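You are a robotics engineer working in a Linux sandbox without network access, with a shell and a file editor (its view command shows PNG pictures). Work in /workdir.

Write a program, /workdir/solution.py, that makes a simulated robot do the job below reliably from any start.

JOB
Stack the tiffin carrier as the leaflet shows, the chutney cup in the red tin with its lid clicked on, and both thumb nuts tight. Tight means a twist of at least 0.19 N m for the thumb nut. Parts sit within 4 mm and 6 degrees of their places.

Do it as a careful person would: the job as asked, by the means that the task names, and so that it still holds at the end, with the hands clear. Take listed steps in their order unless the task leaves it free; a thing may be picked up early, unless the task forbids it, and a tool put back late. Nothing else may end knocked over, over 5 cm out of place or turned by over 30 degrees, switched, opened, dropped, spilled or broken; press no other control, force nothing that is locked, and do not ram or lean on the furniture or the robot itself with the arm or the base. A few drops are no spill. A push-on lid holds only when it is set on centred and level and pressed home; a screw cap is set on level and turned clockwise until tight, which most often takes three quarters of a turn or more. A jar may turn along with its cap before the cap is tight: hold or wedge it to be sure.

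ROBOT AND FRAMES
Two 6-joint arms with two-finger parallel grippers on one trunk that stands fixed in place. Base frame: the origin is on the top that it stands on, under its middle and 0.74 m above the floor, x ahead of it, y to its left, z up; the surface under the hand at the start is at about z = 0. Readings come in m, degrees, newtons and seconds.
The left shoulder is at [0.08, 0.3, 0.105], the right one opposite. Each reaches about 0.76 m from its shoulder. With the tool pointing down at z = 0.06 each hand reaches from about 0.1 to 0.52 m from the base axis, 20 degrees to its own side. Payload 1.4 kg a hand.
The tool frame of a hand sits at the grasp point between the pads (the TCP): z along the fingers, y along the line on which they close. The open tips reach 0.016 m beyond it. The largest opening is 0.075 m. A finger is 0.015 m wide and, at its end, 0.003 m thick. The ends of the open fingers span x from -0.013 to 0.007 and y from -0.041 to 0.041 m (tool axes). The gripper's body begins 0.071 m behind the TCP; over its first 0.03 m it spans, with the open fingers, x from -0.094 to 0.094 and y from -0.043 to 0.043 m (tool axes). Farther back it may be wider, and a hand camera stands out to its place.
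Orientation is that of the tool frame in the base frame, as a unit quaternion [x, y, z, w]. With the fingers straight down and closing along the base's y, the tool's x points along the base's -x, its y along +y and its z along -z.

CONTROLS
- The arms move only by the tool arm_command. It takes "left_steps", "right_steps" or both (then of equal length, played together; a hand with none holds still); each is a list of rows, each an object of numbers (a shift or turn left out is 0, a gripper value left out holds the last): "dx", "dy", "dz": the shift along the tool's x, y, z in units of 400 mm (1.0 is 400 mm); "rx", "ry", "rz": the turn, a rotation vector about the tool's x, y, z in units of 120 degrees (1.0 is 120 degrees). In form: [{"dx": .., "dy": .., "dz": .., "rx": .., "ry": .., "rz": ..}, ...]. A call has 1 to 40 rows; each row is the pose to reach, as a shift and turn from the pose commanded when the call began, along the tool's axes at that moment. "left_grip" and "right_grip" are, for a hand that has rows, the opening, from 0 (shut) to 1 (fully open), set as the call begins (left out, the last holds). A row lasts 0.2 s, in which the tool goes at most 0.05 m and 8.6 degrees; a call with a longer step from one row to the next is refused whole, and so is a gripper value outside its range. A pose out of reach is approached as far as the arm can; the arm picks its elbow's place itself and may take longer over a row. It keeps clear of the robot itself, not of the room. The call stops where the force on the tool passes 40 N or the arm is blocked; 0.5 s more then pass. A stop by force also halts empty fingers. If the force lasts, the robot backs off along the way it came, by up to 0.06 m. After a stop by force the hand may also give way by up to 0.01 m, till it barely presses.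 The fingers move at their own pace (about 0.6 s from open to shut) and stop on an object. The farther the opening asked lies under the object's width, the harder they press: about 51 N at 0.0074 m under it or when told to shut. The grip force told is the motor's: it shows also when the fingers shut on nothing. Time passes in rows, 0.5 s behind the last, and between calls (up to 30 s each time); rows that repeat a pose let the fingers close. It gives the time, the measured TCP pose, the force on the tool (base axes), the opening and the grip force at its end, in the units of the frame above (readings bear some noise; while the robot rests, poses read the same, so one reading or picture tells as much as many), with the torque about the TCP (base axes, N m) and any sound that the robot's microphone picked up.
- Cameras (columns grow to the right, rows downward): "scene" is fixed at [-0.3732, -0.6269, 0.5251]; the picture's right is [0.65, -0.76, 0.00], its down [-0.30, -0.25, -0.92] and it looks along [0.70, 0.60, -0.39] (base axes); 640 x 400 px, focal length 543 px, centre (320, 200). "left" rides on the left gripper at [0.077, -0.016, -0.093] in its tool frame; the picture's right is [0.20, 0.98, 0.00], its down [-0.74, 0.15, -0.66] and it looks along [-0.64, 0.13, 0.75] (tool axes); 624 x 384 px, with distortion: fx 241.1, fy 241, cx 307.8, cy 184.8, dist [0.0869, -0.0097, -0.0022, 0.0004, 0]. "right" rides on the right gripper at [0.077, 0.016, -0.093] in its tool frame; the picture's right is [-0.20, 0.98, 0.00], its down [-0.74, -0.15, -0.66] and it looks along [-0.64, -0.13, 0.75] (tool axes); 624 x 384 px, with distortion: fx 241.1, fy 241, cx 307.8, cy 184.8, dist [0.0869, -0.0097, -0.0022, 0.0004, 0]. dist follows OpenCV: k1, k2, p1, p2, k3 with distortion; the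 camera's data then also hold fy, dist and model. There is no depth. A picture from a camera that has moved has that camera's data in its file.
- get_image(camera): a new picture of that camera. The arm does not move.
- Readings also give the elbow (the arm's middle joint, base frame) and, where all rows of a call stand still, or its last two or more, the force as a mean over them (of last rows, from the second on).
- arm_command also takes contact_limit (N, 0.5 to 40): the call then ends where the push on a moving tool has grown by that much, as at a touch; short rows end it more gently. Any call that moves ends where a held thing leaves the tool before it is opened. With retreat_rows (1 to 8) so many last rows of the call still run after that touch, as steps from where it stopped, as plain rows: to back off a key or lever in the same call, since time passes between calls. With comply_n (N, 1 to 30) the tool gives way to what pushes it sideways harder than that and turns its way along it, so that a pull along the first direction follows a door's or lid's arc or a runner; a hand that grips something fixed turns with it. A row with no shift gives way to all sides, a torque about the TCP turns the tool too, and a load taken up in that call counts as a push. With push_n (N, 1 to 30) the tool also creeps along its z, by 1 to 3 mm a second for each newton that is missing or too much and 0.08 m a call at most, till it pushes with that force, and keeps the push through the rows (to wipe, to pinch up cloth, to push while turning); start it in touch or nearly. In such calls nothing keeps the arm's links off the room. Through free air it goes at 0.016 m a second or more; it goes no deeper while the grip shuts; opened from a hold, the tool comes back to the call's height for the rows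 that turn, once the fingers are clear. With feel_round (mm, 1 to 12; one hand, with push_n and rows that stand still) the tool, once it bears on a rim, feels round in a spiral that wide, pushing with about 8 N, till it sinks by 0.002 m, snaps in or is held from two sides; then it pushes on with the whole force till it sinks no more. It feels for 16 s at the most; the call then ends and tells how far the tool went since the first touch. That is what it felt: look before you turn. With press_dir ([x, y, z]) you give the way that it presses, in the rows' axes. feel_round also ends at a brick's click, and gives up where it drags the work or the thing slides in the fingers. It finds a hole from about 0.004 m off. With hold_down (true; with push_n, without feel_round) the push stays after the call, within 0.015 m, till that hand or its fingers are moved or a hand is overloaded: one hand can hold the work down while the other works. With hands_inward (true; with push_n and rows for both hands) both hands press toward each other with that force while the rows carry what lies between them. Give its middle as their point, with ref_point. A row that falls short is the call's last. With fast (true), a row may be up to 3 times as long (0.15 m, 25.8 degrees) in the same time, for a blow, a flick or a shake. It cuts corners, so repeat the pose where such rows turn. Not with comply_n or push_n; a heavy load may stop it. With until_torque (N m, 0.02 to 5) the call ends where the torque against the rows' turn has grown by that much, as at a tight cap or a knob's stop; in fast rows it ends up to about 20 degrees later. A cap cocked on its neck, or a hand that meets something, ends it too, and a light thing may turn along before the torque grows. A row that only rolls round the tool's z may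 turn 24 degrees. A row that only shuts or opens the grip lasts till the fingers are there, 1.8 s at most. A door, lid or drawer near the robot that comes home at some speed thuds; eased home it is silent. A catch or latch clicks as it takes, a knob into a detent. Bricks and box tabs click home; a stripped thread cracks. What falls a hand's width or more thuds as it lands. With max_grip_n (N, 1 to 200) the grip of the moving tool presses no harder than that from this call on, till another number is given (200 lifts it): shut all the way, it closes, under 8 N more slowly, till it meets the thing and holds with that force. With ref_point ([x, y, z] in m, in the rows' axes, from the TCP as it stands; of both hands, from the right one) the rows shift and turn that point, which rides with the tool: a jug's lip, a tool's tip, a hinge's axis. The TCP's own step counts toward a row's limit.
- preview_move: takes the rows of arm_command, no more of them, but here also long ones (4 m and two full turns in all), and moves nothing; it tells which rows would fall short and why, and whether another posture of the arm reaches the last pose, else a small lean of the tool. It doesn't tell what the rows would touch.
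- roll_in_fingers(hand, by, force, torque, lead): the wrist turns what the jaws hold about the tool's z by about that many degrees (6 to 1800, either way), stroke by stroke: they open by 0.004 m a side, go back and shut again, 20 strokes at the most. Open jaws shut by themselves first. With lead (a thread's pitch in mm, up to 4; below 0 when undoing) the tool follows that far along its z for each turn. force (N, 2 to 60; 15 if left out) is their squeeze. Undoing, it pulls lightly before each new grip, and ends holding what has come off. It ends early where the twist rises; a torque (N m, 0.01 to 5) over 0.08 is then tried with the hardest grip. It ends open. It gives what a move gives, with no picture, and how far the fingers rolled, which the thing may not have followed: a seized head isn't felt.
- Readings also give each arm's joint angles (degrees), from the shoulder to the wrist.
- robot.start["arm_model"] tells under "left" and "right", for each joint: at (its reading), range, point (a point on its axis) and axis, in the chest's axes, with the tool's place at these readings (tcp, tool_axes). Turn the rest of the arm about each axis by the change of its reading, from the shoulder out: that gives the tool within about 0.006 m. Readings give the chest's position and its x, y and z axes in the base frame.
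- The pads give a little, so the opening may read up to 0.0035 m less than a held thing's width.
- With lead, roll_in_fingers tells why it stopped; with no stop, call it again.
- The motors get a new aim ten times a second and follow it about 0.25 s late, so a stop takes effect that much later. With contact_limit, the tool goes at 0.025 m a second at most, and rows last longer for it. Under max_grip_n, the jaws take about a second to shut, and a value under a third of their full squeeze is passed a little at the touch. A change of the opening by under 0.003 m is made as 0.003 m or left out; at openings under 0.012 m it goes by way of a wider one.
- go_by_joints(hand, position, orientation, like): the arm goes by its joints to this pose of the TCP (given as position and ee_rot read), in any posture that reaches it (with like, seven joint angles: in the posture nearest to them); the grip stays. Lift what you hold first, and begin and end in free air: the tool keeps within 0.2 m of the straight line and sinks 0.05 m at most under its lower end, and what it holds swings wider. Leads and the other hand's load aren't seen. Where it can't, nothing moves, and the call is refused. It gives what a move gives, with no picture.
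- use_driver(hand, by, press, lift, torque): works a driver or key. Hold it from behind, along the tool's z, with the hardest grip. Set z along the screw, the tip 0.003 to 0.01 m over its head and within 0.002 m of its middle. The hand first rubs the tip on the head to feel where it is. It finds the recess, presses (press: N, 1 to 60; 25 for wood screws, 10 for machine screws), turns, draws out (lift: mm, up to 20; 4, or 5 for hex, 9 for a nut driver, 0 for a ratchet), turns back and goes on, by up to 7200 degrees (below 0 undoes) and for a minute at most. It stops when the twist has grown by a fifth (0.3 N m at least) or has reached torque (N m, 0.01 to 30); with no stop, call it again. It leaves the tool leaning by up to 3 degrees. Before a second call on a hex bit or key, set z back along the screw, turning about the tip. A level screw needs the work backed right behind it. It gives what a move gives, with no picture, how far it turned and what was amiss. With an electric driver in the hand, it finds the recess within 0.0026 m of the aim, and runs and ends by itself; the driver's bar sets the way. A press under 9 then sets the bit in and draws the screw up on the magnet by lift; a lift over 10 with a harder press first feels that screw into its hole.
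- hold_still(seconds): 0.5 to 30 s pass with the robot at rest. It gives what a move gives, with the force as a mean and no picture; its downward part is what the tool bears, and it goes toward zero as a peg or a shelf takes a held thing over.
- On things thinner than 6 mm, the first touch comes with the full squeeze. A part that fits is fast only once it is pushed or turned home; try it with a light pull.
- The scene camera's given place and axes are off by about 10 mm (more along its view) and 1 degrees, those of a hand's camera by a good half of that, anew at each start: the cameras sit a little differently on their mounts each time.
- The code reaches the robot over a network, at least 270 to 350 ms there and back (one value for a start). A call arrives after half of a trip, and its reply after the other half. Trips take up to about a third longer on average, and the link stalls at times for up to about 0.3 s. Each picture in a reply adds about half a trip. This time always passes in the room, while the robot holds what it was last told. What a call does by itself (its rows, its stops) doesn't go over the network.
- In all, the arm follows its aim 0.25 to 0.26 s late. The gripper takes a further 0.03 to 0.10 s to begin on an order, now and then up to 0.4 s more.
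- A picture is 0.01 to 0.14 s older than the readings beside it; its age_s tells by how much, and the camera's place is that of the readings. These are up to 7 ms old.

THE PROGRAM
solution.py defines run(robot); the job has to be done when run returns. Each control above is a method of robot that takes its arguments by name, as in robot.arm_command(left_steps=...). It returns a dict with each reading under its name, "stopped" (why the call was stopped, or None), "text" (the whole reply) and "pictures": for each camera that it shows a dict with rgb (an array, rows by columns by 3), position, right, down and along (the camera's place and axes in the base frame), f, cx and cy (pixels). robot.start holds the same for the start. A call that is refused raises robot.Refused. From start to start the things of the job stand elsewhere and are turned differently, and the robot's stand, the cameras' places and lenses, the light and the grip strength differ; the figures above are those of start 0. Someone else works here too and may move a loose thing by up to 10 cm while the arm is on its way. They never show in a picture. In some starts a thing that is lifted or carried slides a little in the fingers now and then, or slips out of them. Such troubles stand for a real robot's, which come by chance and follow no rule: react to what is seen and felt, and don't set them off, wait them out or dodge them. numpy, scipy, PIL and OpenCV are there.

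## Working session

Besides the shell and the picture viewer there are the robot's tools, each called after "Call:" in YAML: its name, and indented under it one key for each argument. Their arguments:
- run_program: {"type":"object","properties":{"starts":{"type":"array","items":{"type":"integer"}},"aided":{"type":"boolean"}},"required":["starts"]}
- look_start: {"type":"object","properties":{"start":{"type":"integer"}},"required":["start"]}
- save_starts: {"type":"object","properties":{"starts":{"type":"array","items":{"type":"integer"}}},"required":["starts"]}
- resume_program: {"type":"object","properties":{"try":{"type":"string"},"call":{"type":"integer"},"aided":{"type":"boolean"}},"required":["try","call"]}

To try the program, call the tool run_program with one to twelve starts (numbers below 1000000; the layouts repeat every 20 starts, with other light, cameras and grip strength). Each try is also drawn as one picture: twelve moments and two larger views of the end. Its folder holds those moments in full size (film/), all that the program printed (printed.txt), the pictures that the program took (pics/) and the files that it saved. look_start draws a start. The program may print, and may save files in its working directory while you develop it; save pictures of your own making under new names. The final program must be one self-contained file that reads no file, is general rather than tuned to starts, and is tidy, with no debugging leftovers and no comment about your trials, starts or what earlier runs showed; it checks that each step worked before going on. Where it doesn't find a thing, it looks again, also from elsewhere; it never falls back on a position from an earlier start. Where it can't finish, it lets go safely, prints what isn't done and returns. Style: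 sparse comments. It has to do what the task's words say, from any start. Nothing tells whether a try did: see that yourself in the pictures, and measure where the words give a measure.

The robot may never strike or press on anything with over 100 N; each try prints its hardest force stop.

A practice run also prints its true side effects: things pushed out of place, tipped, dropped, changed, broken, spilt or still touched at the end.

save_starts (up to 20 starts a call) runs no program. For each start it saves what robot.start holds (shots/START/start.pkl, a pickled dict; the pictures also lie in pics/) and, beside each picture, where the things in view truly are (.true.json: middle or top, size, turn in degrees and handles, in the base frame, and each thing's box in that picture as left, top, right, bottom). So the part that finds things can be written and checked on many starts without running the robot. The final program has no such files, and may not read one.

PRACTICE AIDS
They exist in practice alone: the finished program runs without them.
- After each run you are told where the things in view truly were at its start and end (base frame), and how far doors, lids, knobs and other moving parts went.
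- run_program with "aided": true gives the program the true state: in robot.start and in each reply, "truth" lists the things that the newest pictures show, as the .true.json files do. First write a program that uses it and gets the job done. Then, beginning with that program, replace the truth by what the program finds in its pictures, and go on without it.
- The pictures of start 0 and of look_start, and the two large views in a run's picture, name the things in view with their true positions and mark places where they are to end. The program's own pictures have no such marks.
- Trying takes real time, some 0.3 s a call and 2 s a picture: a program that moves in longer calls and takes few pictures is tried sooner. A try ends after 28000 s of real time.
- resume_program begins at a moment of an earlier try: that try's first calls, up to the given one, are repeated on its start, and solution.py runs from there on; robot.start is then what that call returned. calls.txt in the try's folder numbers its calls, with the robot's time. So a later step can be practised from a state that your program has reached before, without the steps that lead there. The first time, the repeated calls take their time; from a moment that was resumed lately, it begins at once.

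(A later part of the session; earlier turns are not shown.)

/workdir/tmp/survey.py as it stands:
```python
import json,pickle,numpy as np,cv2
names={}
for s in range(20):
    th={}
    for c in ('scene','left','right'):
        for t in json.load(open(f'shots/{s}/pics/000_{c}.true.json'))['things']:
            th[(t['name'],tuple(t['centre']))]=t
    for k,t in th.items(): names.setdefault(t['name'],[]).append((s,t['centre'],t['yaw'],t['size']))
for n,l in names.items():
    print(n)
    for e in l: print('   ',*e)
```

```bash
cd /workdir; sed -i "s/t\['yaw'\],t\['size'\]/t.get('yaw'),t.get('size'),{a:b for a,b in t.items() if a not in ('name','centre','yaw','size','box','tilt','foot_top_z')} or ''/; s/tuple(t\['centre'\])/str(t.get('centre'))/; s/(s,t\['centre'\]/(s,t.get('centre')/" tmp/survey.py; python3 tmp/survey.py
```

```text
tiffin frame
    0 [0.378, 0.021, 0.106] 180.0 [0.154, 0.116, 0.213] 
    1 [0.428, -0.07, 0.106] 178.0 [0.154, 0.116, 0.213] 
    2 [0.407, 0.02, 0.106] -110.0 [0.154, 0.116, 0.213] 
    3 [0.356, -0.091, 0.106] -85.0 [0.154, 0.116, 0.213] 
    4 [0.266, -0.07, 0.106] 79.0 [0.154, 0.116, 0.213] 
    5 [0.286, -0.025, 0.106] -11.0 [0.154, 0.116, 0.213] 
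    6 [0.312, 0.012, 0.106] 101.0 [0.154, 0.116, 0.213] 
    7 [0.325, -0.129, 0.106] 149.0 [0.154, 0.116, 0.213] 
    8 [0.393, -0.08, 0.106] -11.0 [0.154, 0.116, 0.213] 
    9 [0.288, 0.025, 0.106] -5.0 [0.154, 0.116, 0.213] 
    10 [0.399, -0.034, 0.106] 92.0 [0.154, 0.116, 0.213] 
    11 [0.279, -0.095, 0.106] -83.0 [0.154, 0.116, 0.213] 
    12 [0.322, -0.092, 0.106] -31.0 [0.154, 0.116, 0.213] 
    13 [0.354, 0.016, 0.106] 111.0 [0.154, 0.116, 0.213] 
    14 [0.423, -0.084, 0.106] 159.0 [0.154, 0.116, 0.213] 
    15 [0.362, -0.077, 0.106] -81.0 [0.154, 0.116, 0.213] 
    16 [0.405, -0.179, 0.106] -147.0 [0.154, 0.116, 0.213] 
    17 [0.244, -0.191, 0.106] 176.0 [0.154, 0.116, 0.213] 
    18 [0.274, -0.127, 0.106] 3.0 [0.154, 0.116, 0.213] 
    19 [0.288, -0.115, 0.106] 175.0 [0.154, 0.116, 0.213] 
green tiffin tin
    0 [0.446, -0.367, 0.028] -85.0 [0.149, 0.11, 0.048] 
    1 [0.433, -0.465, 0.028] -89.0 [0.149, 0.11, 0.048] 
    2 [0.442, -0.37, 0.028] -86.0 [0.149, 0.11, 0.048] 
    3 [0.445, -0.482, 0.028] -84.0 [0.149, 0.11, 0.048] 
    4 [0.342, -0.47, 0.028] -86.0 [0.149, 0.11, 0.048] 
    5 [0.395, -0.395, 0.028] -84.0 [0.149, 0.11, 0.048] 
    6 [0.444, -0.383, 0.028] -86.0 [0.149, 0.11, 0.048] 
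    7 [0.392, -0.52, 0.028] -86.0 [0.149, 0.11, 0.048] 
    8 [0.442, -0.47, 0.028] -86.0 [0.149, 0.11, 0.048] 
    9 [0.4, -0.352, 0.028] -78.0 [0.149, 0.11, 0.048] 
    10 [0.442, -0.42, 0.028] -86.0 [0.149, 0.11, 0.048] 
    11 [0.392, -0.47, 0.028] -86.0 [0.149, 0.11, 0.048] 
    12 [0.442, -0.47, 0.028] -86.0 [0.149, 0.11, 0.048] 
    13 [0.384, -0.376, 0.028] -88.0 [0.149, 0.11, 0.048] 
    14 [0.442, -0.47, 0.028] -86.0 [0.149, 0.11, 0.048] 
    15 [0.444, -0.499, 0.028] -88.0 [0.149, 0.11, 0.048] 
    16 [0.442, -0.57, 0.028] -86.0 [0.149, 0.11, 0.048] 
    17 [0.392, -0.57, 0.028] -86.0 [0.149, 0.11, 0.048] 
    18 [0.394, -0.532, 0.028] -88.0 [0.149, 0.11, 0.048] 
    19 [0.459, -0.505, 0.028] -78.0 [0.149, 0.11, 0.048] 
blue tiffin tin
    0 [0.285, 0.329, 0.028] -75.0 [0.149, 0.11, 0.048] 
    1 [0.298, 0.22, 0.028] -95.0 [0.149, 0.11, 0.048] 
    2 [0.298, 0.32, 0.028] -95.0 [0.149, 0.11, 0.048] 
    3 [0.296, 0.21, 0.028] -98.0 [0.149, 0.11, 0.048] 
    4 [0.198, 0.22, 0.028] -95.0 [0.149, 0.11, 0.048] 
    5 [0.226, 0.269, 0.029] 157.0 [0.149, 0.11, 0.048] 
    6 [0.298, 0.32, 0.028] -95.0 [0.149, 0.11, 0.048] 
    7 [0.248, 0.17, 0.028] -95.0 [0.149, 0.11, 0.048] 
    8 [0.299, 0.236, 0.028] -98.0 [0.149, 0.11, 0.048] 
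    9 [0.248, 0.32, 0.028] -95.0 [0.149, 0.11, 0.048] 
    10 [0.298, 0.27, 0.028] -95.0 [0.149, 0.11, 0.048] 
    11 [0.229, 0.255, 0.029] -121.0 [0.149, 0.11, 0.048] 
    12 [0.298, 0.22, 0.028] -95.0 [0.149, 0.11, 0.048] 
    13 [0.248, 0.32, 0.028] -95.0 [0.149, 0.11, 0.048] 
    14 [0.298, 0.22, 0.028] -95.0 [0.149, 0.11, 0.048] 
    15 [0.279, 0.213, 0.028] 87.0 [0.149, 0.11, 0.048] 
    16 [0.275, 0.161, 0.029] -49.0 [0.149, 0.11, 0.048] 
    17 [0.248, 0.12, 0.028] -95.0 [0.149, 0.11, 0.048] 
    18 [0.248, 0.17, 0.028] -95.0 [0.149, 0.11, 0.048] 
    19 [0.298, 0.17, 0.028] -95.0 [0.149, 0.11, 0.048] 
yellow tiffin tin
    0 [0.297, -0.162, 0.028] -76.0 [0.149, 0.11, 0.048] 
    1 [0.298, -0.28, 0.028] -96.0 [0.149, 0.11, 0.048] 
    2 [0.298, -0.192, 0.028] -93.0 [0.149, 0.11, 0.048] 
    3 [0.296, -0.308, 0.028] -91.0 [0.149, 0.11, 0.048] 
    4 [0.198, -0.292, 0.028] -93.0 [0.149, 0.11, 0.048] 
    5 [0.246, -0.221, 0.028] -91.0 [0.149, 0.11, 0.048] 
    6 [0.28, -0.187, 0.028] -57.0 [0.149, 0.11, 0.048] 
    7 [0.241, -0.383, 0.028] 78.0 [0.149, 0.11, 0.048] 
    8 [0.298, -0.292, 0.028] -93.0 [0.149, 0.11, 0.048] 
    9 [0.233, -0.196, 0.028] -85.0 [0.149, 0.11, 0.048] 
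    10 [0.298, -0.242, 0.028] -93.0 [0.149, 0.11, 0.048] 
    11 [0.248, -0.292, 0.028] -93.0 [0.149, 0.11, 0.048] 
    12 [0.298, -0.292, 0.028] -93.0 [0.149, 0.11, 0.048] 
    13 [0.246, -0.193, 0.028] -95.0 [0.149, 0.11, 0.048] 
    14 [0.298, -0.292, 0.028] -93.0 [0.149, 0.11, 0.048] 
    15 [0.288, -0.307, 0.028] 61.0 [0.149, 0.11, 0.048] 
    16 [0.298, -0.392, 0.028] -93.0 [0.149, 0.11, 0.048] 
    17 [0.248, -0.392, 0.028] -93.0 [0.149, 0.11, 0.048] 
    18 [0.234, -0.319, 0.029] 65.0 [0.149, 0.11, 0.048] 
    19 [0.268, -0.327, 0.029] -118.0 [0.149, 0.11, 0.048] 
red tiffin tin
    0 [0.442, 0.32, 0.028] -84.0 [0.149, 0.11, 0.048] 
    1 [0.442, 0.22, 0.028] -84.0 [0.149, 0.11, 0.048] 
    2 [0.442, 0.32, 0.028] -84.0 [0.149, 0.11, 0.048] 
    3 [0.439, 0.203, 0.028] -87.0 [0.149, 0.11, 0.048] 
    4 [0.342, 0.22, 0.028] -84.0 [0.149, 0.11, 0.048] 
    5 [0.392, 0.27, 0.028] -84.0 [0.149, 0.11, 0.048] 
    6 [0.442, 0.32, 0.028] -84.0 [0.149, 0.11, 0.048] 
    7 [0.392, 0.17, 0.028] -84.0 [0.149, 0.11, 0.048] 
    8 [0.442, 0.22, 0.028] -84.0 [0.149, 0.11, 0.048] 
    9 [0.392, 0.32, 0.028] -84.0 [0.149, 0.11, 0.048] 
    10 [0.442, 0.27, 0.028] -84.0 [0.149, 0.11, 0.048] 
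    11 [0.397, 0.198, 0.028] 90.0 [0.149, 0.11, 0.048] 
    12 [0.442, 0.22, 0.028] -84.0 [0.149, 0.11, 0.048] 
    13 [0.392, 0.32, 0.028] -84.0 [0.149, 0.11, 0.048] 
    14 [0.442, 0.22, 0.028] -84.0 [0.149, 0.11, 0.048] 
    15 [0.441, 0.215, 0.028] -85.0 [0.149, 0.11, 0.048] 
    16 [0.442, 0.12, 0.028] -84.0 [0.149, 0.11, 0.048] 
    17 [0.392, 0.12, 0.028] -84.0 [0.149, 0.11, 0.048] 
    18 [0.392, 0.17, 0.028] -84.0 [0.149, 0.11, 0.048] 
    19 [0.442, 0.17, 0.028] -84.0 [0.149, 0.11, 0.048] 
chutney cup
    0 [0.465, 0.185, 0.016] -90.0 [0.044, 0.044, 0.024] 
    1 [0.465, 0.085, 0.016] -90.0 [0.044, 0.044, 0.024] 
    2 [0.478, 0.192, 0.016] -63.0 [0.044, 0.044, 0.024] 
    3 [0.455, 0.067, 0.016] -93.0 [0.044, 0.044, 0.024] 
    4 [0.365, 0.085, 0.016] -90.0 [0.044, 0.044, 0.024] 
    5 [0.445, 0.116, 0.016] -10.0 [0.044, 0.044, 0.024] 
    6 [0.493, 0.196, 0.016] 74.0 [0.044, 0.044, 0.024] 
    7 [0.442, 0.03, 0.016] -26.0 [0.044, 0.044, 0.024] 
    8 [0.465, 0.085, 0.016] -90.0 [0.044, 0.044, 0.024] 
    9 [0.415, 0.185, 0.016] -90.0 [0.044, 0.044, 0.024] 
    10 [0.465, 0.135, 0.016] -90.0 [0.044, 0.044, 0.024] 
    11 [0.421, 0.06, 0.016] -51.0 [0.044, 0.044, 0.024] 
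    12 [0.45, 0.076, 0.016] -162.0 [0.044, 0.044, 0.024] 
    13 [0.425, 0.175, 0.016] 26.0 [0.044, 0.044, 0.024] 
    14 [0.487, 0.092, 0.016] 52.0 [0.044, 0.044, 0.024] 
    15 [0.462, 0.062, 0.016] -34.0 [0.044, 0.044, 0.024] 
    16 [0.488, -0.038, 0.016] -74.0 [0.044, 0.044, 0.024] 
    17 [0.415, -0.015, 0.016] -90.0 [0.044, 0.044, 0.024] 
    18 [0.445, 0.037, 0.016] 3.0 [0.044, 0.044, 0.024] 
    19 [0.465, 0.035, 0.016] -90.0 [0.044, 0.044, 0.024] 
tiffin lid
    0 [0.442, -0.189, 0.017] -93.0 [0.149, 0.11, 0.025] 
    1 [0.442, -0.287, 0.017] -97.0 [0.149, 0.11, 0.025] 
    2 [0.442, -0.192, 0.017] -94.0 [0.149, 0.11, 0.025] 
    3 [0.434, -0.275, 0.017] 81.0 [0.149, 0.11, 0.025] 
    4 [0.342, -0.292, 0.017] -94.0 [0.149, 0.11, 0.025] 
    5 [0.39, -0.217, 0.017] -92.0 [0.149, 0.11, 0.025] 
    6 [0.466, -0.172, 0.017] 16.0 [0.149, 0.11, 0.025] 
    7 [0.415, -0.351, 0.017] 179.0 [0.149, 0.11, 0.025] 
    8 [0.442, -0.292, 0.017] -94.0 [0.149, 0.11, 0.025] 
    9 [0.376, -0.176, 0.017] -86.0 [0.149, 0.11, 0.025] 
    10 [0.464, -0.258, 0.017] -12.0 [0.149, 0.11, 0.025] 
    11 [0.392, -0.292, 0.017] -94.0 [0.149, 0.11, 0.025] 
    12 [0.442, -0.292, 0.017] -94.0 [0.149, 0.11, 0.025] 
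    13 [0.411, -0.162, 0.017] -10.0 [0.149, 0.11, 0.025] 
    14 [0.442, -0.292, 0.017] -94.0 [0.149, 0.11, 0.025] 
    15 [0.476, -0.295, 0.018] 43.0 [0.149, 0.11, 0.025] 
    16 [0.442, -0.392, 0.017] -94.0 [0.149, 0.11, 0.025] 
    17 [0.392, -0.392, 0.017] -94.0 [0.149, 0.11, 0.025] 
    18 [0.408, -0.315, 0.017] -3.0 [0.149, 0.11, 0.025] 
    19 [0.435, -0.329, 0.017] -86.0 [0.149, 0.11, 0.025] 
tiffin handle
    0 [0.322, -0.357, 0.025] -61.0 [0.156, 0.022, 0.041] 
    1 [0.29, -0.458, 0.025] -85.0 [0.156, 0.022, 0.041] 
    2 [0.298, -0.37, 0.025] -82.0 [0.156, 0.022, 0.041] 
    3 [0.301, -0.486, 0.025] -80.0 [0.156, 0.022, 0.041] 
    4 [0.198, -0.47, 0.025] -82.0 [0.156, 0.022, 0.041] 
    5 [0.251, -0.399, 0.025] -80.0 [0.156, 0.022, 0.041] 
    6 [0.3, -0.384, 0.025] -82.0 [0.156, 0.022, 0.041] 
    7 [0.238, -0.548, 0.025] 137.0 [0.156, 0.022, 0.041] 
    8 [0.321, -0.467, 0.025] -90.0 [0.156, 0.022, 0.041] 
    9 [0.257, -0.372, 0.025] -74.0 [0.156, 0.022, 0.041] 
    10 [0.314, -0.413, 0.025] -57.0 [0.156, 0.022, 0.041] 
    11 [0.295, -0.468, 0.025] -88.0 [0.156, 0.022, 0.041] 
    12 [0.144, -0.37, 0.021] -96.0 [0.156, 0.022, 0.041] 
    13 [0.24, -0.371, 0.025] -84.0 [0.156, 0.022, 0.041] 
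    14 [0.298, -0.47, 0.025] -82.0 [0.156, 0.022, 0.041] 
    15 [0.3, -0.493, 0.025] -84.0 [0.156, 0.022, 0.041] 
    16 [0.298, -0.57, 0.025] -82.0 [0.156, 0.022, 0.041] 
    17 [0.275, -0.573, 0.025] -84.0 [0.156, 0.022, 0.041] 
    18 [0.309, -0.502, 0.025] -92.0 [0.156, 0.022, 0.041] 
    19 [0.306, -0.527, 0.025] -83.0 [0.156, 0.022, 0.041] 
chutney cup lid
    0 [0.385, 0.185, 0.009] -90.0 [0.051, 0.051, 0.01] 
    1 [0.385, 0.085, 0.009] -90.0 [0.051, 0.051, 0.01] 
    2 [0.385, 0.185, 0.009] -90.0 [0.051, 0.051, 0.01] 
    3 [0.375, 0.071, 0.009] -93.0 [0.051, 0.051, 0.01] 
    4 [0.294, 0.076, 0.009] 77.0 [0.051, 0.051, 0.01] 
    5 [0.343, 0.142, 0.009] -73.0 [0.051, 0.051, 0.01] 
    6 [0.385, 0.185, 0.009] -90.0 [0.051, 0.051, 0.01] 
    7 [0.335, 0.035, 0.009] -90.0 [0.051, 0.051, 0.01] 
    8 [0.385, 0.085, 0.009] -90.0 [0.051, 0.051, 0.01] 
    9 [0.332, 0.171, 0.009] 127.0 [0.051, 0.051, 0.01] 
    10 [0.385, 0.135, 0.009] -90.0 [0.051, 0.051, 0.01] 
    11 [0.342, 0.082, 0.009] -89.0 [0.051, 0.051, 0.01] 
    12 [0.385, 0.085, 0.009] -90.0 [0.051, 0.051, 0.01] 
    13 [0.335, 0.185, 0.009] -90.0 [0.051, 0.051, 0.01] 
    14 [0.385, 0.085, 0.009] -90.0 [0.051, 0.051, 0.01] 
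    15 [0.382, 0.081, 0.009] -91.0 [0.051, 0.051, 0.01] 
    16 [0.385, -0.015, 0.009] -90.0 [0.051, 0.051, 0.01] 
    17 [0.335, -0.015, 0.009] -90.0 [0.051, 0.051, 0.01] 
    18 [0.335, 0.035, 0.009] -90.0 [0.051, 0.051, 0.01] 
    19 [0.385, 0.035, 0.009] -90.0 [0.051, 0.051, 0.01] 
thumb nut
    0 [0.324, 0.152, 0.011] 136.0 [0.027, 0.026, 0.014] 
    0 [0.263, 0.185, 0.011] -90.0 [0.027, 0.026, 0.014] 
    1 [0.32, 0.085, 0.011] -90.0 [0.027, 0.026, 0.014] 
    1 [0.277, 0.073, 0.011] -172.0 [0.027, 0.026, 0.014] 
    2 [0.284, 0.207, 0.011] -80.0 [0.027, 0.026, 0.014] 
    2 [0.24, 0.162, 0.011] -81.0 [0.027, 0.026, 0.014] 
    3 [0.31, 0.074, 0.011] -93.0 [0.027, 0.026, 0.014] 
    3 [0.253, 0.077, 0.011] -93.0 [0.027, 0.026, 0.014] 
    4 [0.217, 0.113, 0.011] 170.0 [0.027, 0.026, 0.014] 
    4 [0.142, 0.064, 0.011] -123.0 [0.027, 0.026, 0.014] 
    5 [0.27, 0.135, 0.011] -90.0 [0.027, 0.026, 0.014] 
    5 [0.213, 0.135, 0.011] -90.0 [0.027, 0.026, 0.014] 
    6 [0.32, 0.185, 0.011] -90.0 [0.027, 0.026, 0.014] 
    6 [0.263, 0.185, 0.011] -90.0 [0.027, 0.026, 0.014] 
    7 [0.253, 0.002, 0.011] 100.0 [0.027, 0.026, 0.014] 
    7 [0.187, 0.02, 0.011] -168.0 [0.027, 0.026, 0.014] 
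    8 [0.327, 0.123, 0.011] 138.0 [0.027, 0.026, 0.014] 
    8 [0.263, 0.085, 0.011] -90.0 [0.027, 0.026, 0.014] 
    10 [0.32, 0.135, 0.011] -90.0 [0.027, 0.026, 0.014] 
    10 [0.24, 0.144, 0.011] -145.0 [0.027, 0.026, 0.014] 
    11 [0.245, 0.055, 0.011] 119.0 [0.027, 0.026, 0.014] 
    11 [0.212, 0.112, 0.011] -176.0 [0.027, 0.026, 0.014] 
    12 [0.32, 0.085, 0.011] -90.0 [0.027, 0.026, 0.014] 
    12 [0.278, 0.061, 0.011] 82.0 [0.027, 0.026, 0.014] 
    13 [0.253, 0.199, 0.011] 89.0 [0.027, 0.026, 0.014] 
    13 [0.229, 0.154, 0.011] -171.0 [0.027, 0.026, 0.014] 
    14 [0.32, 0.085, 0.011] -90.0 [0.027, 0.026, 0.014] 
    14 [0.263, 0.085, 0.011] -90.0 [0.027, 0.026, 0.014] 
    16 [0.32, -0.015, 0.011] -90.0 [0.027, 0.026, 0.014] 
    16 [0.248, -0.032, 0.011] 57.0 [0.027, 0.026, 0.014] 
    17 [0.262, 0.002, 0.011] 30.0 [0.027, 0.026, 0.014] 
    17 [0.211, -0.048, 0.011] 42.0 [0.027, 0.026, 0.014] 
    18 [0.27, 0.035, 0.011] -90.0 [0.027, 0.026, 0.014] 
    18 [0.212, 0.008, 0.011] -73.0 [0.027, 0.026, 0.014] 
    19 [0.322, 0.015, 0.011] -118.0 [0.027, 0.026, 0.014] 
    19 [0.253, 0.015, 0.011] 90.0 [0.027, 0.026, 0.014] 
small tiffin tray
    0 [0.37, 0.275, 0.006] -90.0 [0.28, 0.3, 0.012] 
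    1 [0.37, 0.175, 0.006] -90.0 [0.28, 0.3, 0.012] 
    2 [0.37, 0.275, 0.006] -90.0 [0.28, 0.3, 0.012] 
    3 [0.365, 0.162, 0.006] -93.0 [0.28, 0.3, 0.012] 
    4 [0.27, 0.175, 0.006] -90.0 [0.28, 0.3, 0.012] 
    5 [0.32, 0.225, 0.006] -90.0 [0.28, 0.3, 0.012] 
    6 [0.37, 0.275, 0.006] -90.0 [0.28, 0.3, 0.012] 
    7 [0.32, 0.125, 0.006] -90.0 [0.28, 0.3, 0.012] 
    8 [0.37, 0.175, 0.006] -90.0 [0.28, 0.3, 0.012] 
    9 [0.32, 0.275, 0.006] -90.0 [0.28, 0.3, 0.012] 
    10 [0.37, 0.225, 0.006] -90.0 [0.28, 0.3, 0.012] 
    11 [0.324, 0.172, 0.006] -89.0 [0.28, 0.3, 0.012] 
    12 [0.37, 0.175, 0.006] -90.0 [0.28, 0.3, 0.012] 
    13 [0.32, 0.275, 0.006] -90.0 [0.28, 0.3, 0.012] 
    14 [0.37, 0.175, 0.006] -90.0 [0.28, 0.3, 0.012] 
    15 [0.369, 0.171, 0.006] -91.0 [0.28, 0.3, 0.012] 
    16 [0.37, 0.075, 0.006] -90.0 [0.28, 0.3, 0.012] 
    17 [0.32, 0.075, 0.006] -90.0 [0.28, 0.3, 0.012] 
    18 [0.32, 0.125, 0.006] -90.0 [0.28, 0.3, 0.012] 
    19 [0.37, 0.125, 0.006] -90.0 [0.28, 0.3, 0.012] 
large tiffin tray
    0 [0.372, -0.278, 0.006] -89.0 [0.37, 0.3, 0.012] 
    1 [0.366, -0.371, 0.006] -93.0 [0.37, 0.3, 0.012] 
    2 [0.37, -0.28, 0.006] -90.0 [0.37, 0.3, 0.012] 
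    3 [0.37, -0.394, 0.006] -88.0 [0.37, 0.3, 0.012] 
    4 [0.27, -0.38, 0.006] -90.0 [0.37, 0.3, 0.012] 
    5 [0.32, -0.307, 0.006] -88.0 [0.37, 0.3, 0.012] 
    6 [0.372, -0.294, 0.006] -90.0 [0.37, 0.3, 0.012] 
    7 [0.32, -0.43, 0.006] -90.0 [0.37, 0.3, 0.012] 
    8 [0.37, -0.38, 0.006] -90.0 [0.37, 0.3, 0.012] 
    9 [0.316, -0.273, 0.006] -82.0 [0.37, 0.3, 0.012] 
    10 [0.37, -0.33, 0.006] -90.0 [0.37, 0.3, 0.012] 
    11 [0.32, -0.38, 0.006] -90.0 [0.37, 0.3, 0.012] 
    12 [0.37, -0.38, 0.006] -90.0 [0.37, 0.3, 0.012] 
    13 [0.315, -0.283, 0.006] -92.0 [0.37, 0.3, 0.012] 
    14 [0.37, -0.38, 0.006] -90.0 [0.37, 0.3, 0.012] 
    15 [0.375, -0.406, 0.006] -92.0 [0.37, 0.3, 0.012] 
    16 [0.37, -0.48, 0.006] -90.0 [0.37, 0.3, 0.012] 
    17 [0.32, -0.48, 0.006] -90.0 [0.37, 0.3, 0.012] 
    18 [0.325, -0.44, 0.006] -92.0 [0.37, 0.3, 0.012] 
    19 [0.376, -0.426, 0.006] -82.0 [0.37, 0.3, 0.012] 
tiffin leaflet
    0 [0.638, 0.314, 0.133] -90.0 [0.42, 0.193, 0.265] 
    1 [0.638, 0.248, 0.133] -91.0 [0.42, 0.193, 0.265] 
    2 [0.64, 0.29, 0.133] -90.0 [0.42, 0.193, 0.265] 
    3 [0.64, 0.22, 0.133] -90.0 [0.42, 0.193, 0.265] 
    4 [0.54, 0.238, 0.133] -92.0 [0.42, 0.193, 0.265] 
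    5 [0.586, 0.263, 0.133] -89.0 [0.42, 0.193, 0.265] 
    6 [0.64, 0.32, 0.133] -90.0 [0.42, 0.193, 0.265] 
    7 [0.594, 0.117, 0.133] -91.0 [0.42, 0.193, 0.265] 
    8 [0.639, 0.197, 0.133] -91.0 [0.42, 0.193, 0.265] 
    9 [0.598, 0.361, 0.133] -90.0 [0.42, 0.193, 0.265] 
    10 [0.641, 0.329, 0.133] -90.0 [0.42, 0.193, 0.265] 
    11 [0.595, 0.201, 0.133] -91.0 [0.42, 0.193, 0.265] 
    12 [0.642, 0.195, 0.133] -88.0 [0.42, 0.193, 0.265] 
    13 [0.589, 0.315, 0.133] -91.0 [0.42, 0.193, 0.265] 
    14 [0.648, 0.266, 0.133] -90.0 [0.42, 0.193, 0.265] 
    15 [0.643, 0.228, 0.133] -92.0 [0.42, 0.193, 0.265] 
    16 [0.649, 0.131, 0.133] -90.0 [0.42, 0.193, 0.265] 
    17 [0.589, 0.05, 0.133] -91.0 [0.42, 0.193, 0.265] 
    18 [0.59, 0.17, 0.133] -90.0 [0.42, 0.193, 0.265] 
    19 [0.645, 0.173, 0.133] -91.0 [0.42, 0.193, 0.265] 
roti cloth
    1 [0.206, 0.631, 0.013] None None {'corners': [[0.104, 0.629, 0.009], [0.3, 0.568, 0.005], [0.332, 0.682, 0.001], [0.124, 0.685, 0.001]], 'top_z': 0.045, 'own_corners': [[0.13, 0.636, 0.001], [0.206, 0.678, 0.001], [0.332, 0.682, 0.001], [0.219, 0.58, 0.001]], 'lies_open': 0.3}
    3 [0.206, 0.631, 0.013] None None {'corners': [[0.104, 0.629, 0.009], [0.3, 0.568, 0.005], [0.332, 0.682, 0.001], [0.124, 0.685, 0.001]], 'top_z': 0.045, 'own_corners': [[0.13, 0.636, 0.001], [0.206, 0.678, 0.001], [0.332, 0.682, 0.001], [0.219, 0.58, 0.001]], 'lies_open': 0.3}
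    7 [0.156, 0.581, 0.013] None None {'corners': [[0.054, 0.579, 0.009], [0.25, 0.518, 0.005], [0.282, 0.632, 0.001], [0.074, 0.635, 0.001]], 'top_z': 0.045, 'own_corners': [[0.08, 0.586, 0.001], [0.156, 0.628, 0.001], [0.282, 0.632, 0.001], [0.169, 0.53, 0.001]], 'lies_open': 0.3}
    8 [0.206, 0.631, 0.013] None None {'corners': [[0.104, 0.629, 0.009], [0.3, 0.568, 0.005], [0.332, 0.682, 0.001], [0.124, 0.685, 0.001]], 'top_z': 0.045, 'own_corners': [[0.13, 0.636, 0.001], [0.206, 0.678, 0.001], [0.332, 0.682, 0.001], [0.219, 0.58, 0.001]], 'lies_open': 0.3}
    11 [0.156, 0.631, 0.013] None None {'corners': [[0.054, 0.629, 0.009], [0.25, 0.568, 0.005], [0.282, 0.682, 0.001], [0.074, 0.685, 0.001]], 'top_z': 0.045, 'own_corners': [[0.08, 0.636, 0.001], [0.156, 0.678, 0.001], [0.282, 0.682, 0.001], [0.169, 0.58, 0.001]], 'lies_open': 0.3}
    12 [0.206, 0.631, 0.013] None None {'corners': [[0.104, 0.629, 0.009], [0.3, 0.568, 0.005], [0.332, 0.682, 0.001], [0.124, 0.685, 0.001]], 'top_z': 0.045, 'own_corners': [[0.13, 0.636, 0.001], [0.206, 0.678, 0.001], [0.332, 0.682, 0.001], [0.219, 0.58, 0.001]], 'lies_open': 0.3}
    14 [0.206, 0.631, 0.013] None None {'corners': [[0.104, 0.629, 0.009], [0.3, 0.568, 0.005], [0.332, 0.682, 0.001], [0.124, 0.685, 0.001]], 'top_z': 0.045, 'own_corners': [[0.13, 0.636, 0.001], [0.206, 0.678, 0.001], [0.332, 0.682, 0.001], [0.219, 0.58, 0.001]], 'lies_open': 0.3}
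    15 [0.206, 0.631, 0.013] None None {'corners': [[0.104, 0.629, 0.009], [0.3, 0.568, 0.005], [0.332, 0.682, 0.001], [0.124, 0.685, 0.001]], 'top_z': 0.045, 'own_corners': [[0.13, 0.636, 0.001], [0.206, 0.678, 0.001], [0.332, 0.682, 0.001], [0.219, 0.58, 0.001]], 'lies_open': 0.3}
    16 [0.206, 0.531, 0.013] None None {'corners': [[0.104, 0.529, 0.009], [0.3, 0.468, 0.005], [0.332, 0.582, 0.001], [0.124, 0.585, 0.001]], 'top_z': 0.045, 'own_corners': [[0.13, 0.536, 0.001], [0.206, 0.578, 0.001], [0.332, 0.582, 0.001], [0.219, 0.48, 0.001]], 'lies_open': 0.3}
    17 [0.156, 0.531, 0.013] None None {'corners': [[0.054, 0.529, 0.009], [0.25, 0.468, 0.005], [0.282, 0.582, 0.001], [0.074, 0.585, 0.001]], 'top_z': 0.045, 'own_corners': [[0.08, 0.536, 0.001], [0.156, 0.578, 0.001], [0.282, 0.582, 0.001], [0.169, 0.48, 0.001]], 'lies_open': 0.3}
    18 [0.156, 0.581, 0.013] None None {'corners': [[0.054, 0.579, 0.009], [0.25, 0.518, 0.005], [0.282, 0.632, 0.001], [0.074, 0.635, 0.001]], 'top_z': 0.045, 'own_corners': [[0.08, 0.586, 0.001], [0.156, 0.628, 0.001], [0.282, 0.632, 0.001], [0.169, 0.53, 0.001]], 'lies_open': 0.3}
    19 [0.206, 0.581, 0.013] None None {'corners': [[0.104, 0.579, 0.009], [0.3, 0.518, 0.005], [0.332, 0.632, 0.001], [0.124, 0.635, 0.001]], 'top_z': 0.045, 'own_corners': [[0.13, 0.586, 0.001], [0.206, 0.628, 0.001], [0.332, 0.632, 0.001], [0.219, 0.53, 0.001]], 'lies_open': 0.3}
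```

View /workdir/tmp/sv0.png

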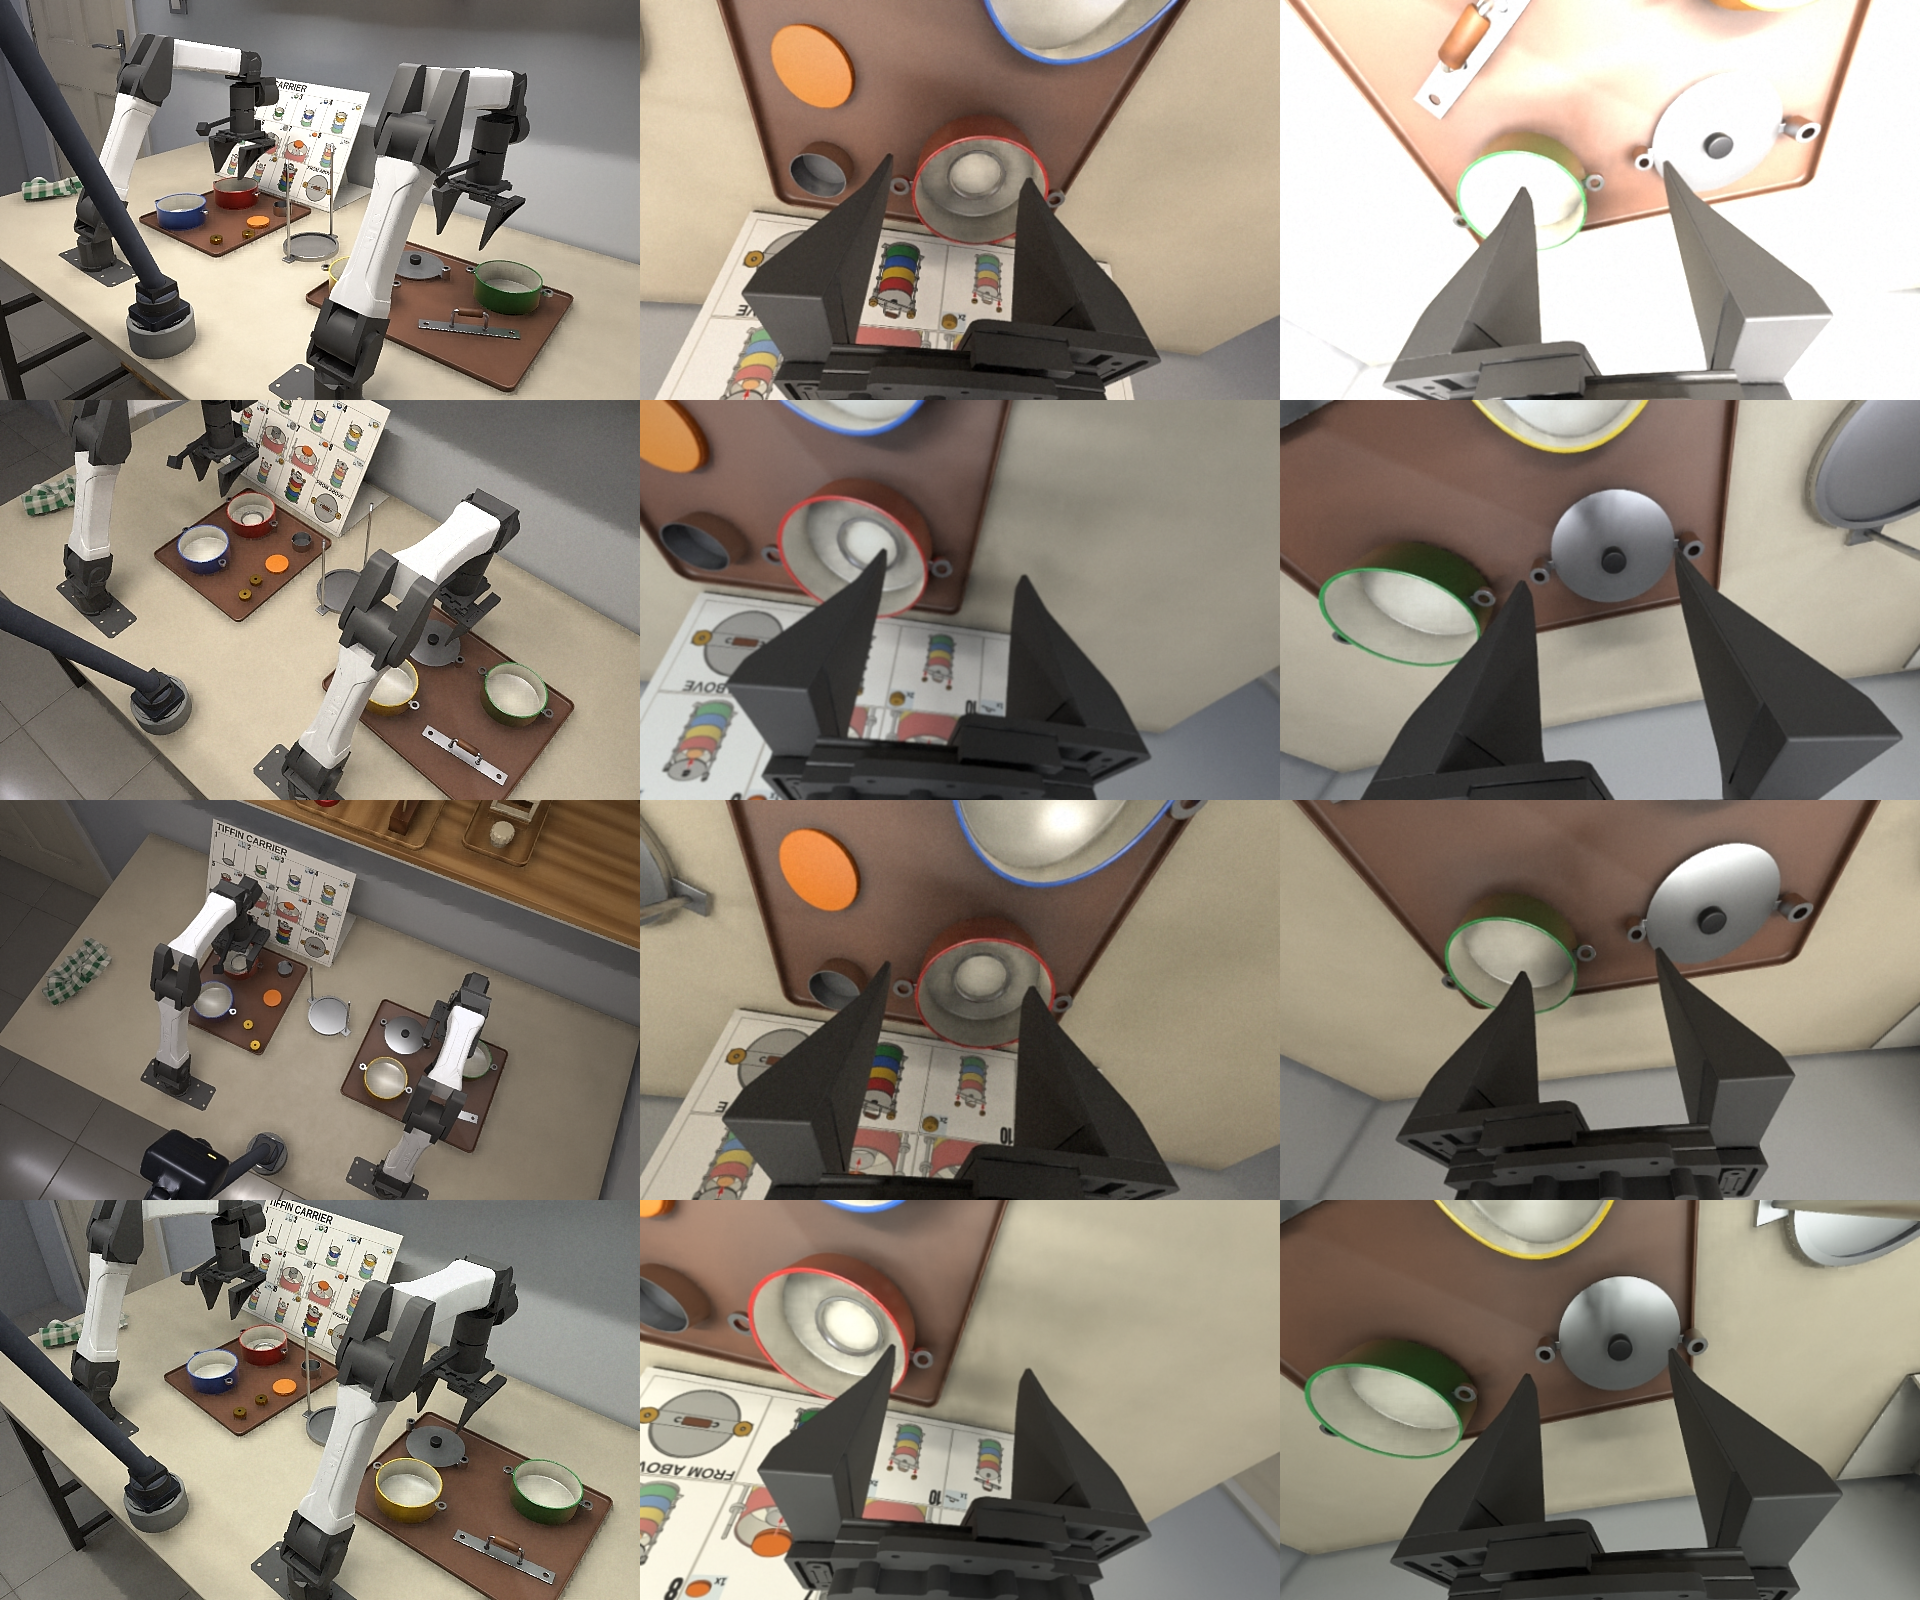

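```bash
cd /workdir; python3 - <<'E'
import pickle,numpy as np,cv2
from scipy.spatial.transform import Rotation as R
np.set_printoptions(precision=3,suppress=True,linewidth=200)
ims=[]
for s in range(20):
    d=pickle.load(open(f'/workdir/shots/{s}/start.pkl','rb'))
    ims.append(cv2.resize(d['pictures']['scene']['rgb'],(480,300),interpolation=cv2.INTER_AREA))
    o=[]
    for h in ('left','right'):
        Rt=R.from_quat(d[h+'_ee_rot']).as_matrix();p=d['pictures'][h]
        o+= [Rt.T@(p['position']-d[h+'_position']),Rt.T@p['along'],Rt.T@p['right']]
    print(s,*o)
cv2.imwrite('tmp/a.png',np.vstack([np.hstack(ims[i:i+4]) for i in range(4,20,4)])[:,:,::-1])
E
```

```text
0 [ 0.078 -0.016 -0.092] [-0.643  0.134  0.754] [ 0.202  0.979 -0.001] [ 0.078  0.016 -0.094] [-0.644 -0.132  0.754] [-0.202  0.979 -0.001]
1 [ 0.077 -0.016 -0.093] [-0.642  0.135  0.755] [ 0.204  0.979 -0.002] [ 0.078  0.015 -0.094] [-0.643 -0.131  0.755] [-0.2    0.98  -0.001]
2 [ 0.077 -0.016 -0.093] [-0.643  0.134  0.755] [0.204 0.979 0.   ] [ 0.077  0.016 -0.094] [-0.643 -0.133  0.754] [-0.204  0.979 -0.   ]
3 [ 0.078 -0.016 -0.093] [-0.644  0.134  0.754] [0.204 0.979 0.001] [ 0.078  0.016 -0.094] [-0.644 -0.133  0.754] [-0.203  0.979 -0.   ]
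4 [ 0.077 -0.016 -0.092] [-0.643  0.132  0.755] [0.201 0.98  0.   ] [ 0.077  0.016 -0.094] [-0.642 -0.137  0.754] [-0.206  0.979  0.002]
5 [ 0.077 -0.016 -0.093] [-0.643  0.131  0.755] [0.2  0.98 0.  ] [ 0.077  0.016 -0.094] [-0.644 -0.132  0.753] [-0.203  0.979 -0.002]
6 [ 0.077 -0.016 -0.092] [-0.643  0.133  0.754] [ 0.202  0.98  -0.001] [ 0.077  0.016 -0.093] [-0.643 -0.132  0.754] [-0.203  0.979 -0.001]
7 [ 0.078 -0.016 -0.093] [-0.643  0.133  0.754] [0.204 0.979 0.   ] [ 0.078  0.016 -0.094] [-0.644 -0.132  0.753] [-0.201  0.98  -0.   ]
8 [ 0.077 -0.016 -0.093] [-0.643  0.133  0.754] [ 0.202  0.979 -0.   ] [ 0.078  0.016 -0.094] [-0.643 -0.133  0.755] [-0.202  0.979  0.   ]
9 [ 0.077 -0.016 -0.093] [-0.643  0.131  0.755] [0.202 0.979 0.003] [ 0.077  0.016 -0.094] [-0.643 -0.135  0.753] [-0.203  0.979  0.003]
10 [ 0.078 -0.016 -0.093] [-0.643  0.134  0.754] [0.204 0.979 0.001] [ 0.078  0.016 -0.094] [-0.643 -0.133  0.754] [-0.201  0.98   0.001]
11 [ 0.078 -0.017 -0.093] [-0.642  0.134  0.755] [ 0.203  0.979 -0.001] [ 0.077  0.016 -0.094] [-0.642 -0.134  0.755] [-0.204  0.979  0.   ]
12 [ 0.077 -0.016 -0.093] [-0.642  0.136  0.755] [ 0.205  0.979 -0.002] [ 0.078  0.016 -0.094] [-0.643 -0.132  0.754] [-0.203  0.979 -0.002]
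13 [ 0.078 -0.016 -0.093] [-0.643  0.132  0.755] [0.201 0.98  0.   ] [ 0.078  0.016 -0.094] [-0.644 -0.133  0.754] [-0.203  0.979 -0.   ]
14 [ 0.077 -0.016 -0.093] [-0.644  0.135  0.753] [0.205 0.979 0.   ] [ 0.077  0.016 -0.094] [-0.644 -0.132  0.754] [-0.203  0.979 -0.002]
15 [ 0.078 -0.016 -0.093] [-0.643  0.131  0.754] [0.202 0.979 0.002] [ 0.078  0.016 -0.094] [-0.643 -0.135  0.754] [-0.204  0.979  0.001]
16 [ 0.077 -0.016 -0.093] [-0.643  0.133  0.754] [ 0.202  0.979 -0.001] [ 0.077  0.017 -0.094] [-0.643 -0.135  0.754] [-0.205  0.979 -0.   ]
17 [ 0.078 -0.016 -0.093] [-0.642  0.134  0.755] [ 0.203  0.979 -0.001] [ 0.078  0.016 -0.094] [-0.644 -0.132  0.754] [-0.202  0.979 -0.001]
18 [ 0.078 -0.016 -0.093] [-0.642  0.135  0.755] [ 0.204  0.979 -0.002] [ 0.078  0.016 -0.094] [-0.643 -0.132  0.755] [-0.202  0.979 -0.   ]
19 [ 0.077 -0.016 -0.093] [-0.642  0.132  0.756] [ 0.201  0.98  -0.   ] [ 0.077  0.016 -0.094] [-0.642 -0.133  0.755] [-0.202  0.979  0.   ]
```

View /workdir/tmp/a.png

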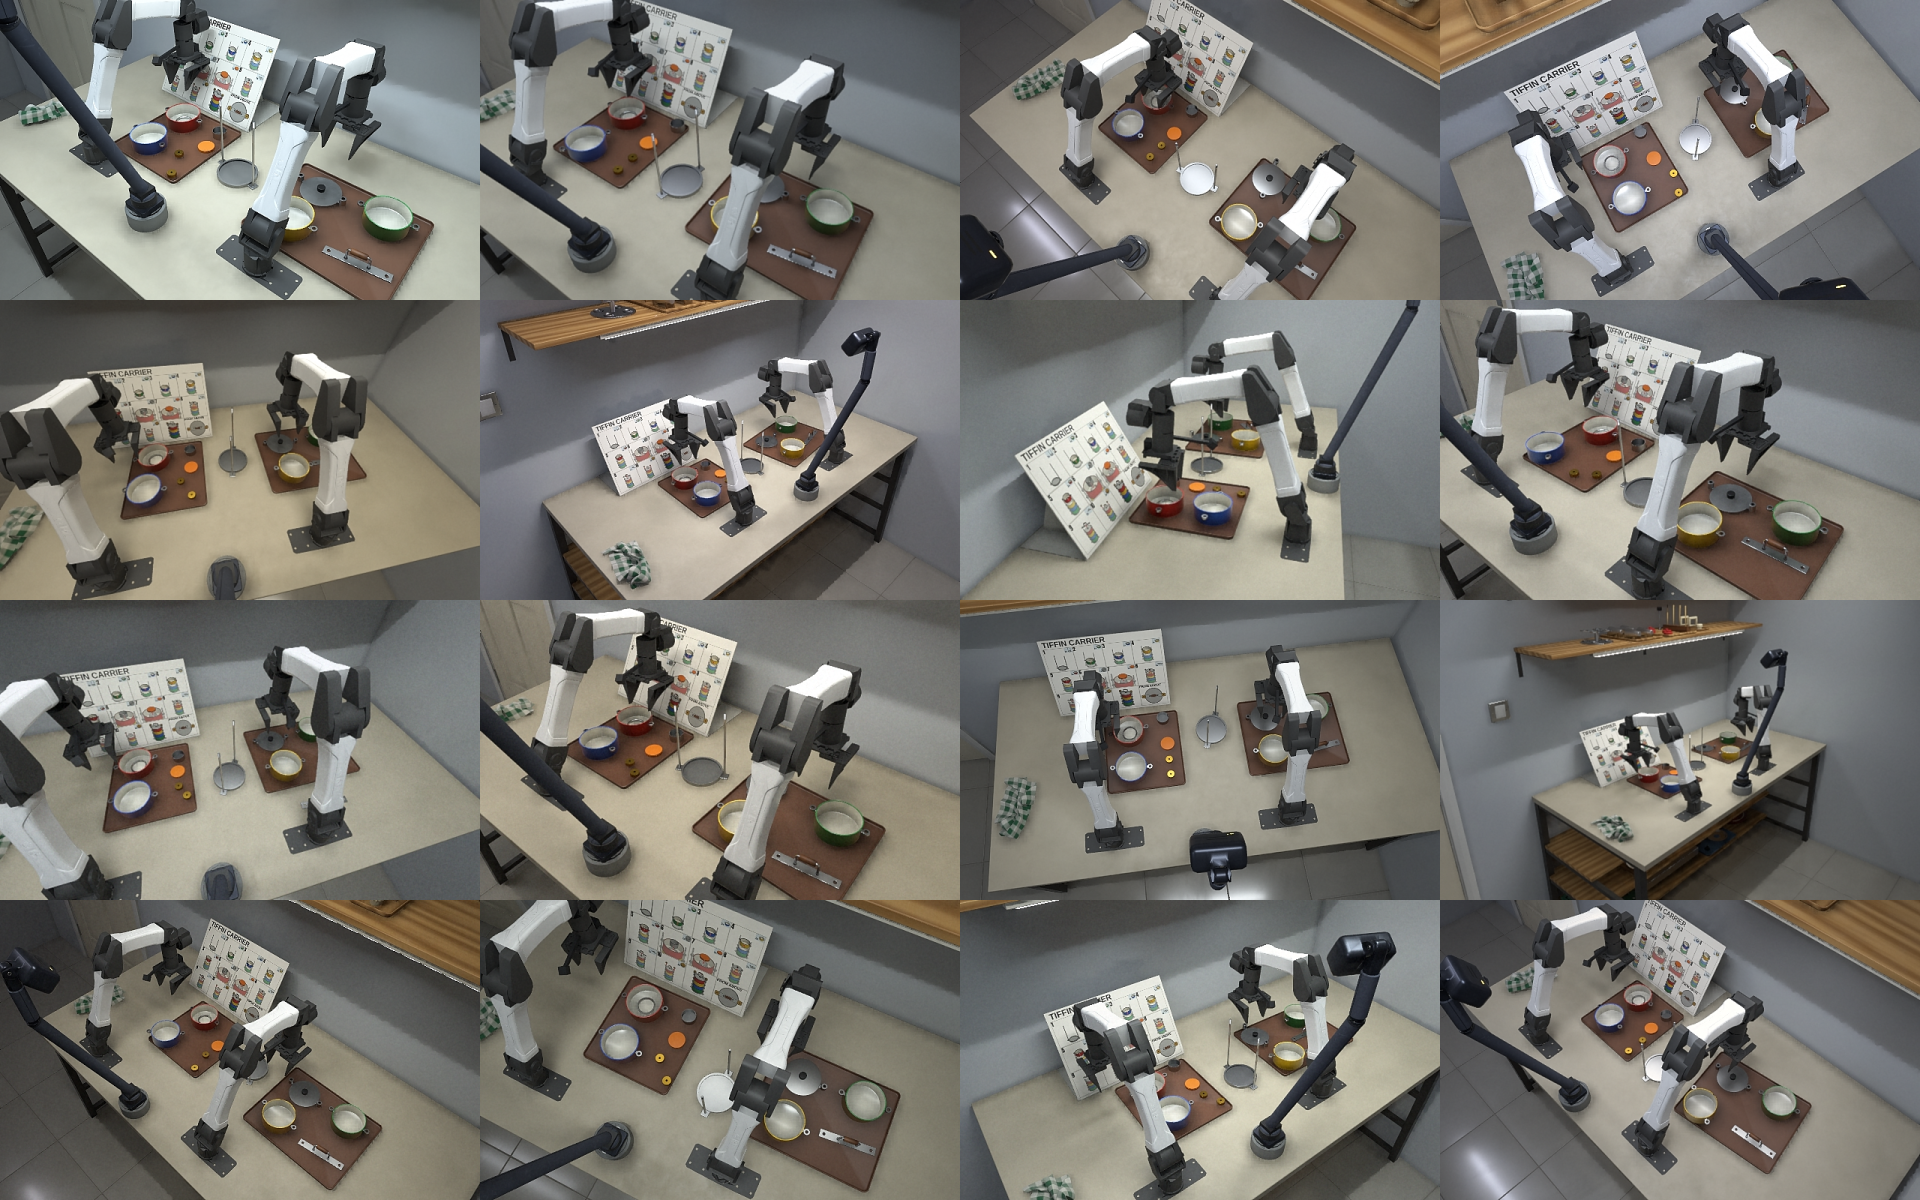

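```bash
cd /workdir; cat > solution.py <<'E'
import numpy as np, cv2, time, pickle
from scipy.spatial.transform import Rotation as R
np.set_printoptions(precision=4,suppress=True,linewidth=200)
DOWN=np.diag([-1.,1,-1])
def ori(yaw=0,pitch=0):
    return R.from_euler('z',yaw,degrees=True).as_matrix()@R.from_euler('y',-pitch,degrees=True).as_matrix()@DOWN
class Arm:
    def __init__(s,robot,h):
        s.robot=robot;s.h=h;s.r=robot.start
        s.cp=np.array(s.r[h+'_position']);s.cR=R.from_quat(s.r[h+'_ee_rot']).as_matrix()
    def move(s,p,Rm,**k):
        d=s.cR.T@(np.array(p)-s.cp);w=R.from_matrix(s.cR.T@Rm).as_rotvec(degrees=True)
        n=int(max(np.linalg.norm(d)/.03,np.linalg.norm(w)/7))+1
        rows=[dict(zip(('dx','dy','dz','rx','ry','rz'),map(float,np.r_[d/.4,w/120]*(i+1)/n))) for i in range(n)]
        t=time.time()
        s.r=s.robot.arm_command(**{s.h+'_steps':rows},**k)
        s.cp=np.array(p);s.cR=Rm
        print('move',p,n,'err',np.array(s.r[s.h+'_position'])-p,R.from_matrix(R.from_quat(s.r[s.h+'_ee_rot']).as_matrix()@Rm.T).as_rotvec(degrees=True),s.r['stopped'],list(s.r['pictures']),s.r['time_s'],time.time()-t,s.r[s.h+'_contact_force'])
        return s.r
def run(robot):
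    print([a for a in dir(robot) if not a.startswith('_')])
    L=Arm(robot,'left')
    r=L.move([.36,.3,.25],ori(0,0))
    print(r['text']); print(r.keys())
    for p,pi in (([.42,.3,.32],50),([.5,.41,.33],50),([.5,.22,.33],50),([.47,.22,.24],45),([.47,.32,.24],45),([.47,.41,.24],45)):
        L.move(p,ori(0,pi))
        r=robot.get_image(camera='left')
    print(r['text']); print(r.keys(), r['pictures']['left'].keys())
E
```

```text
(no output)
```

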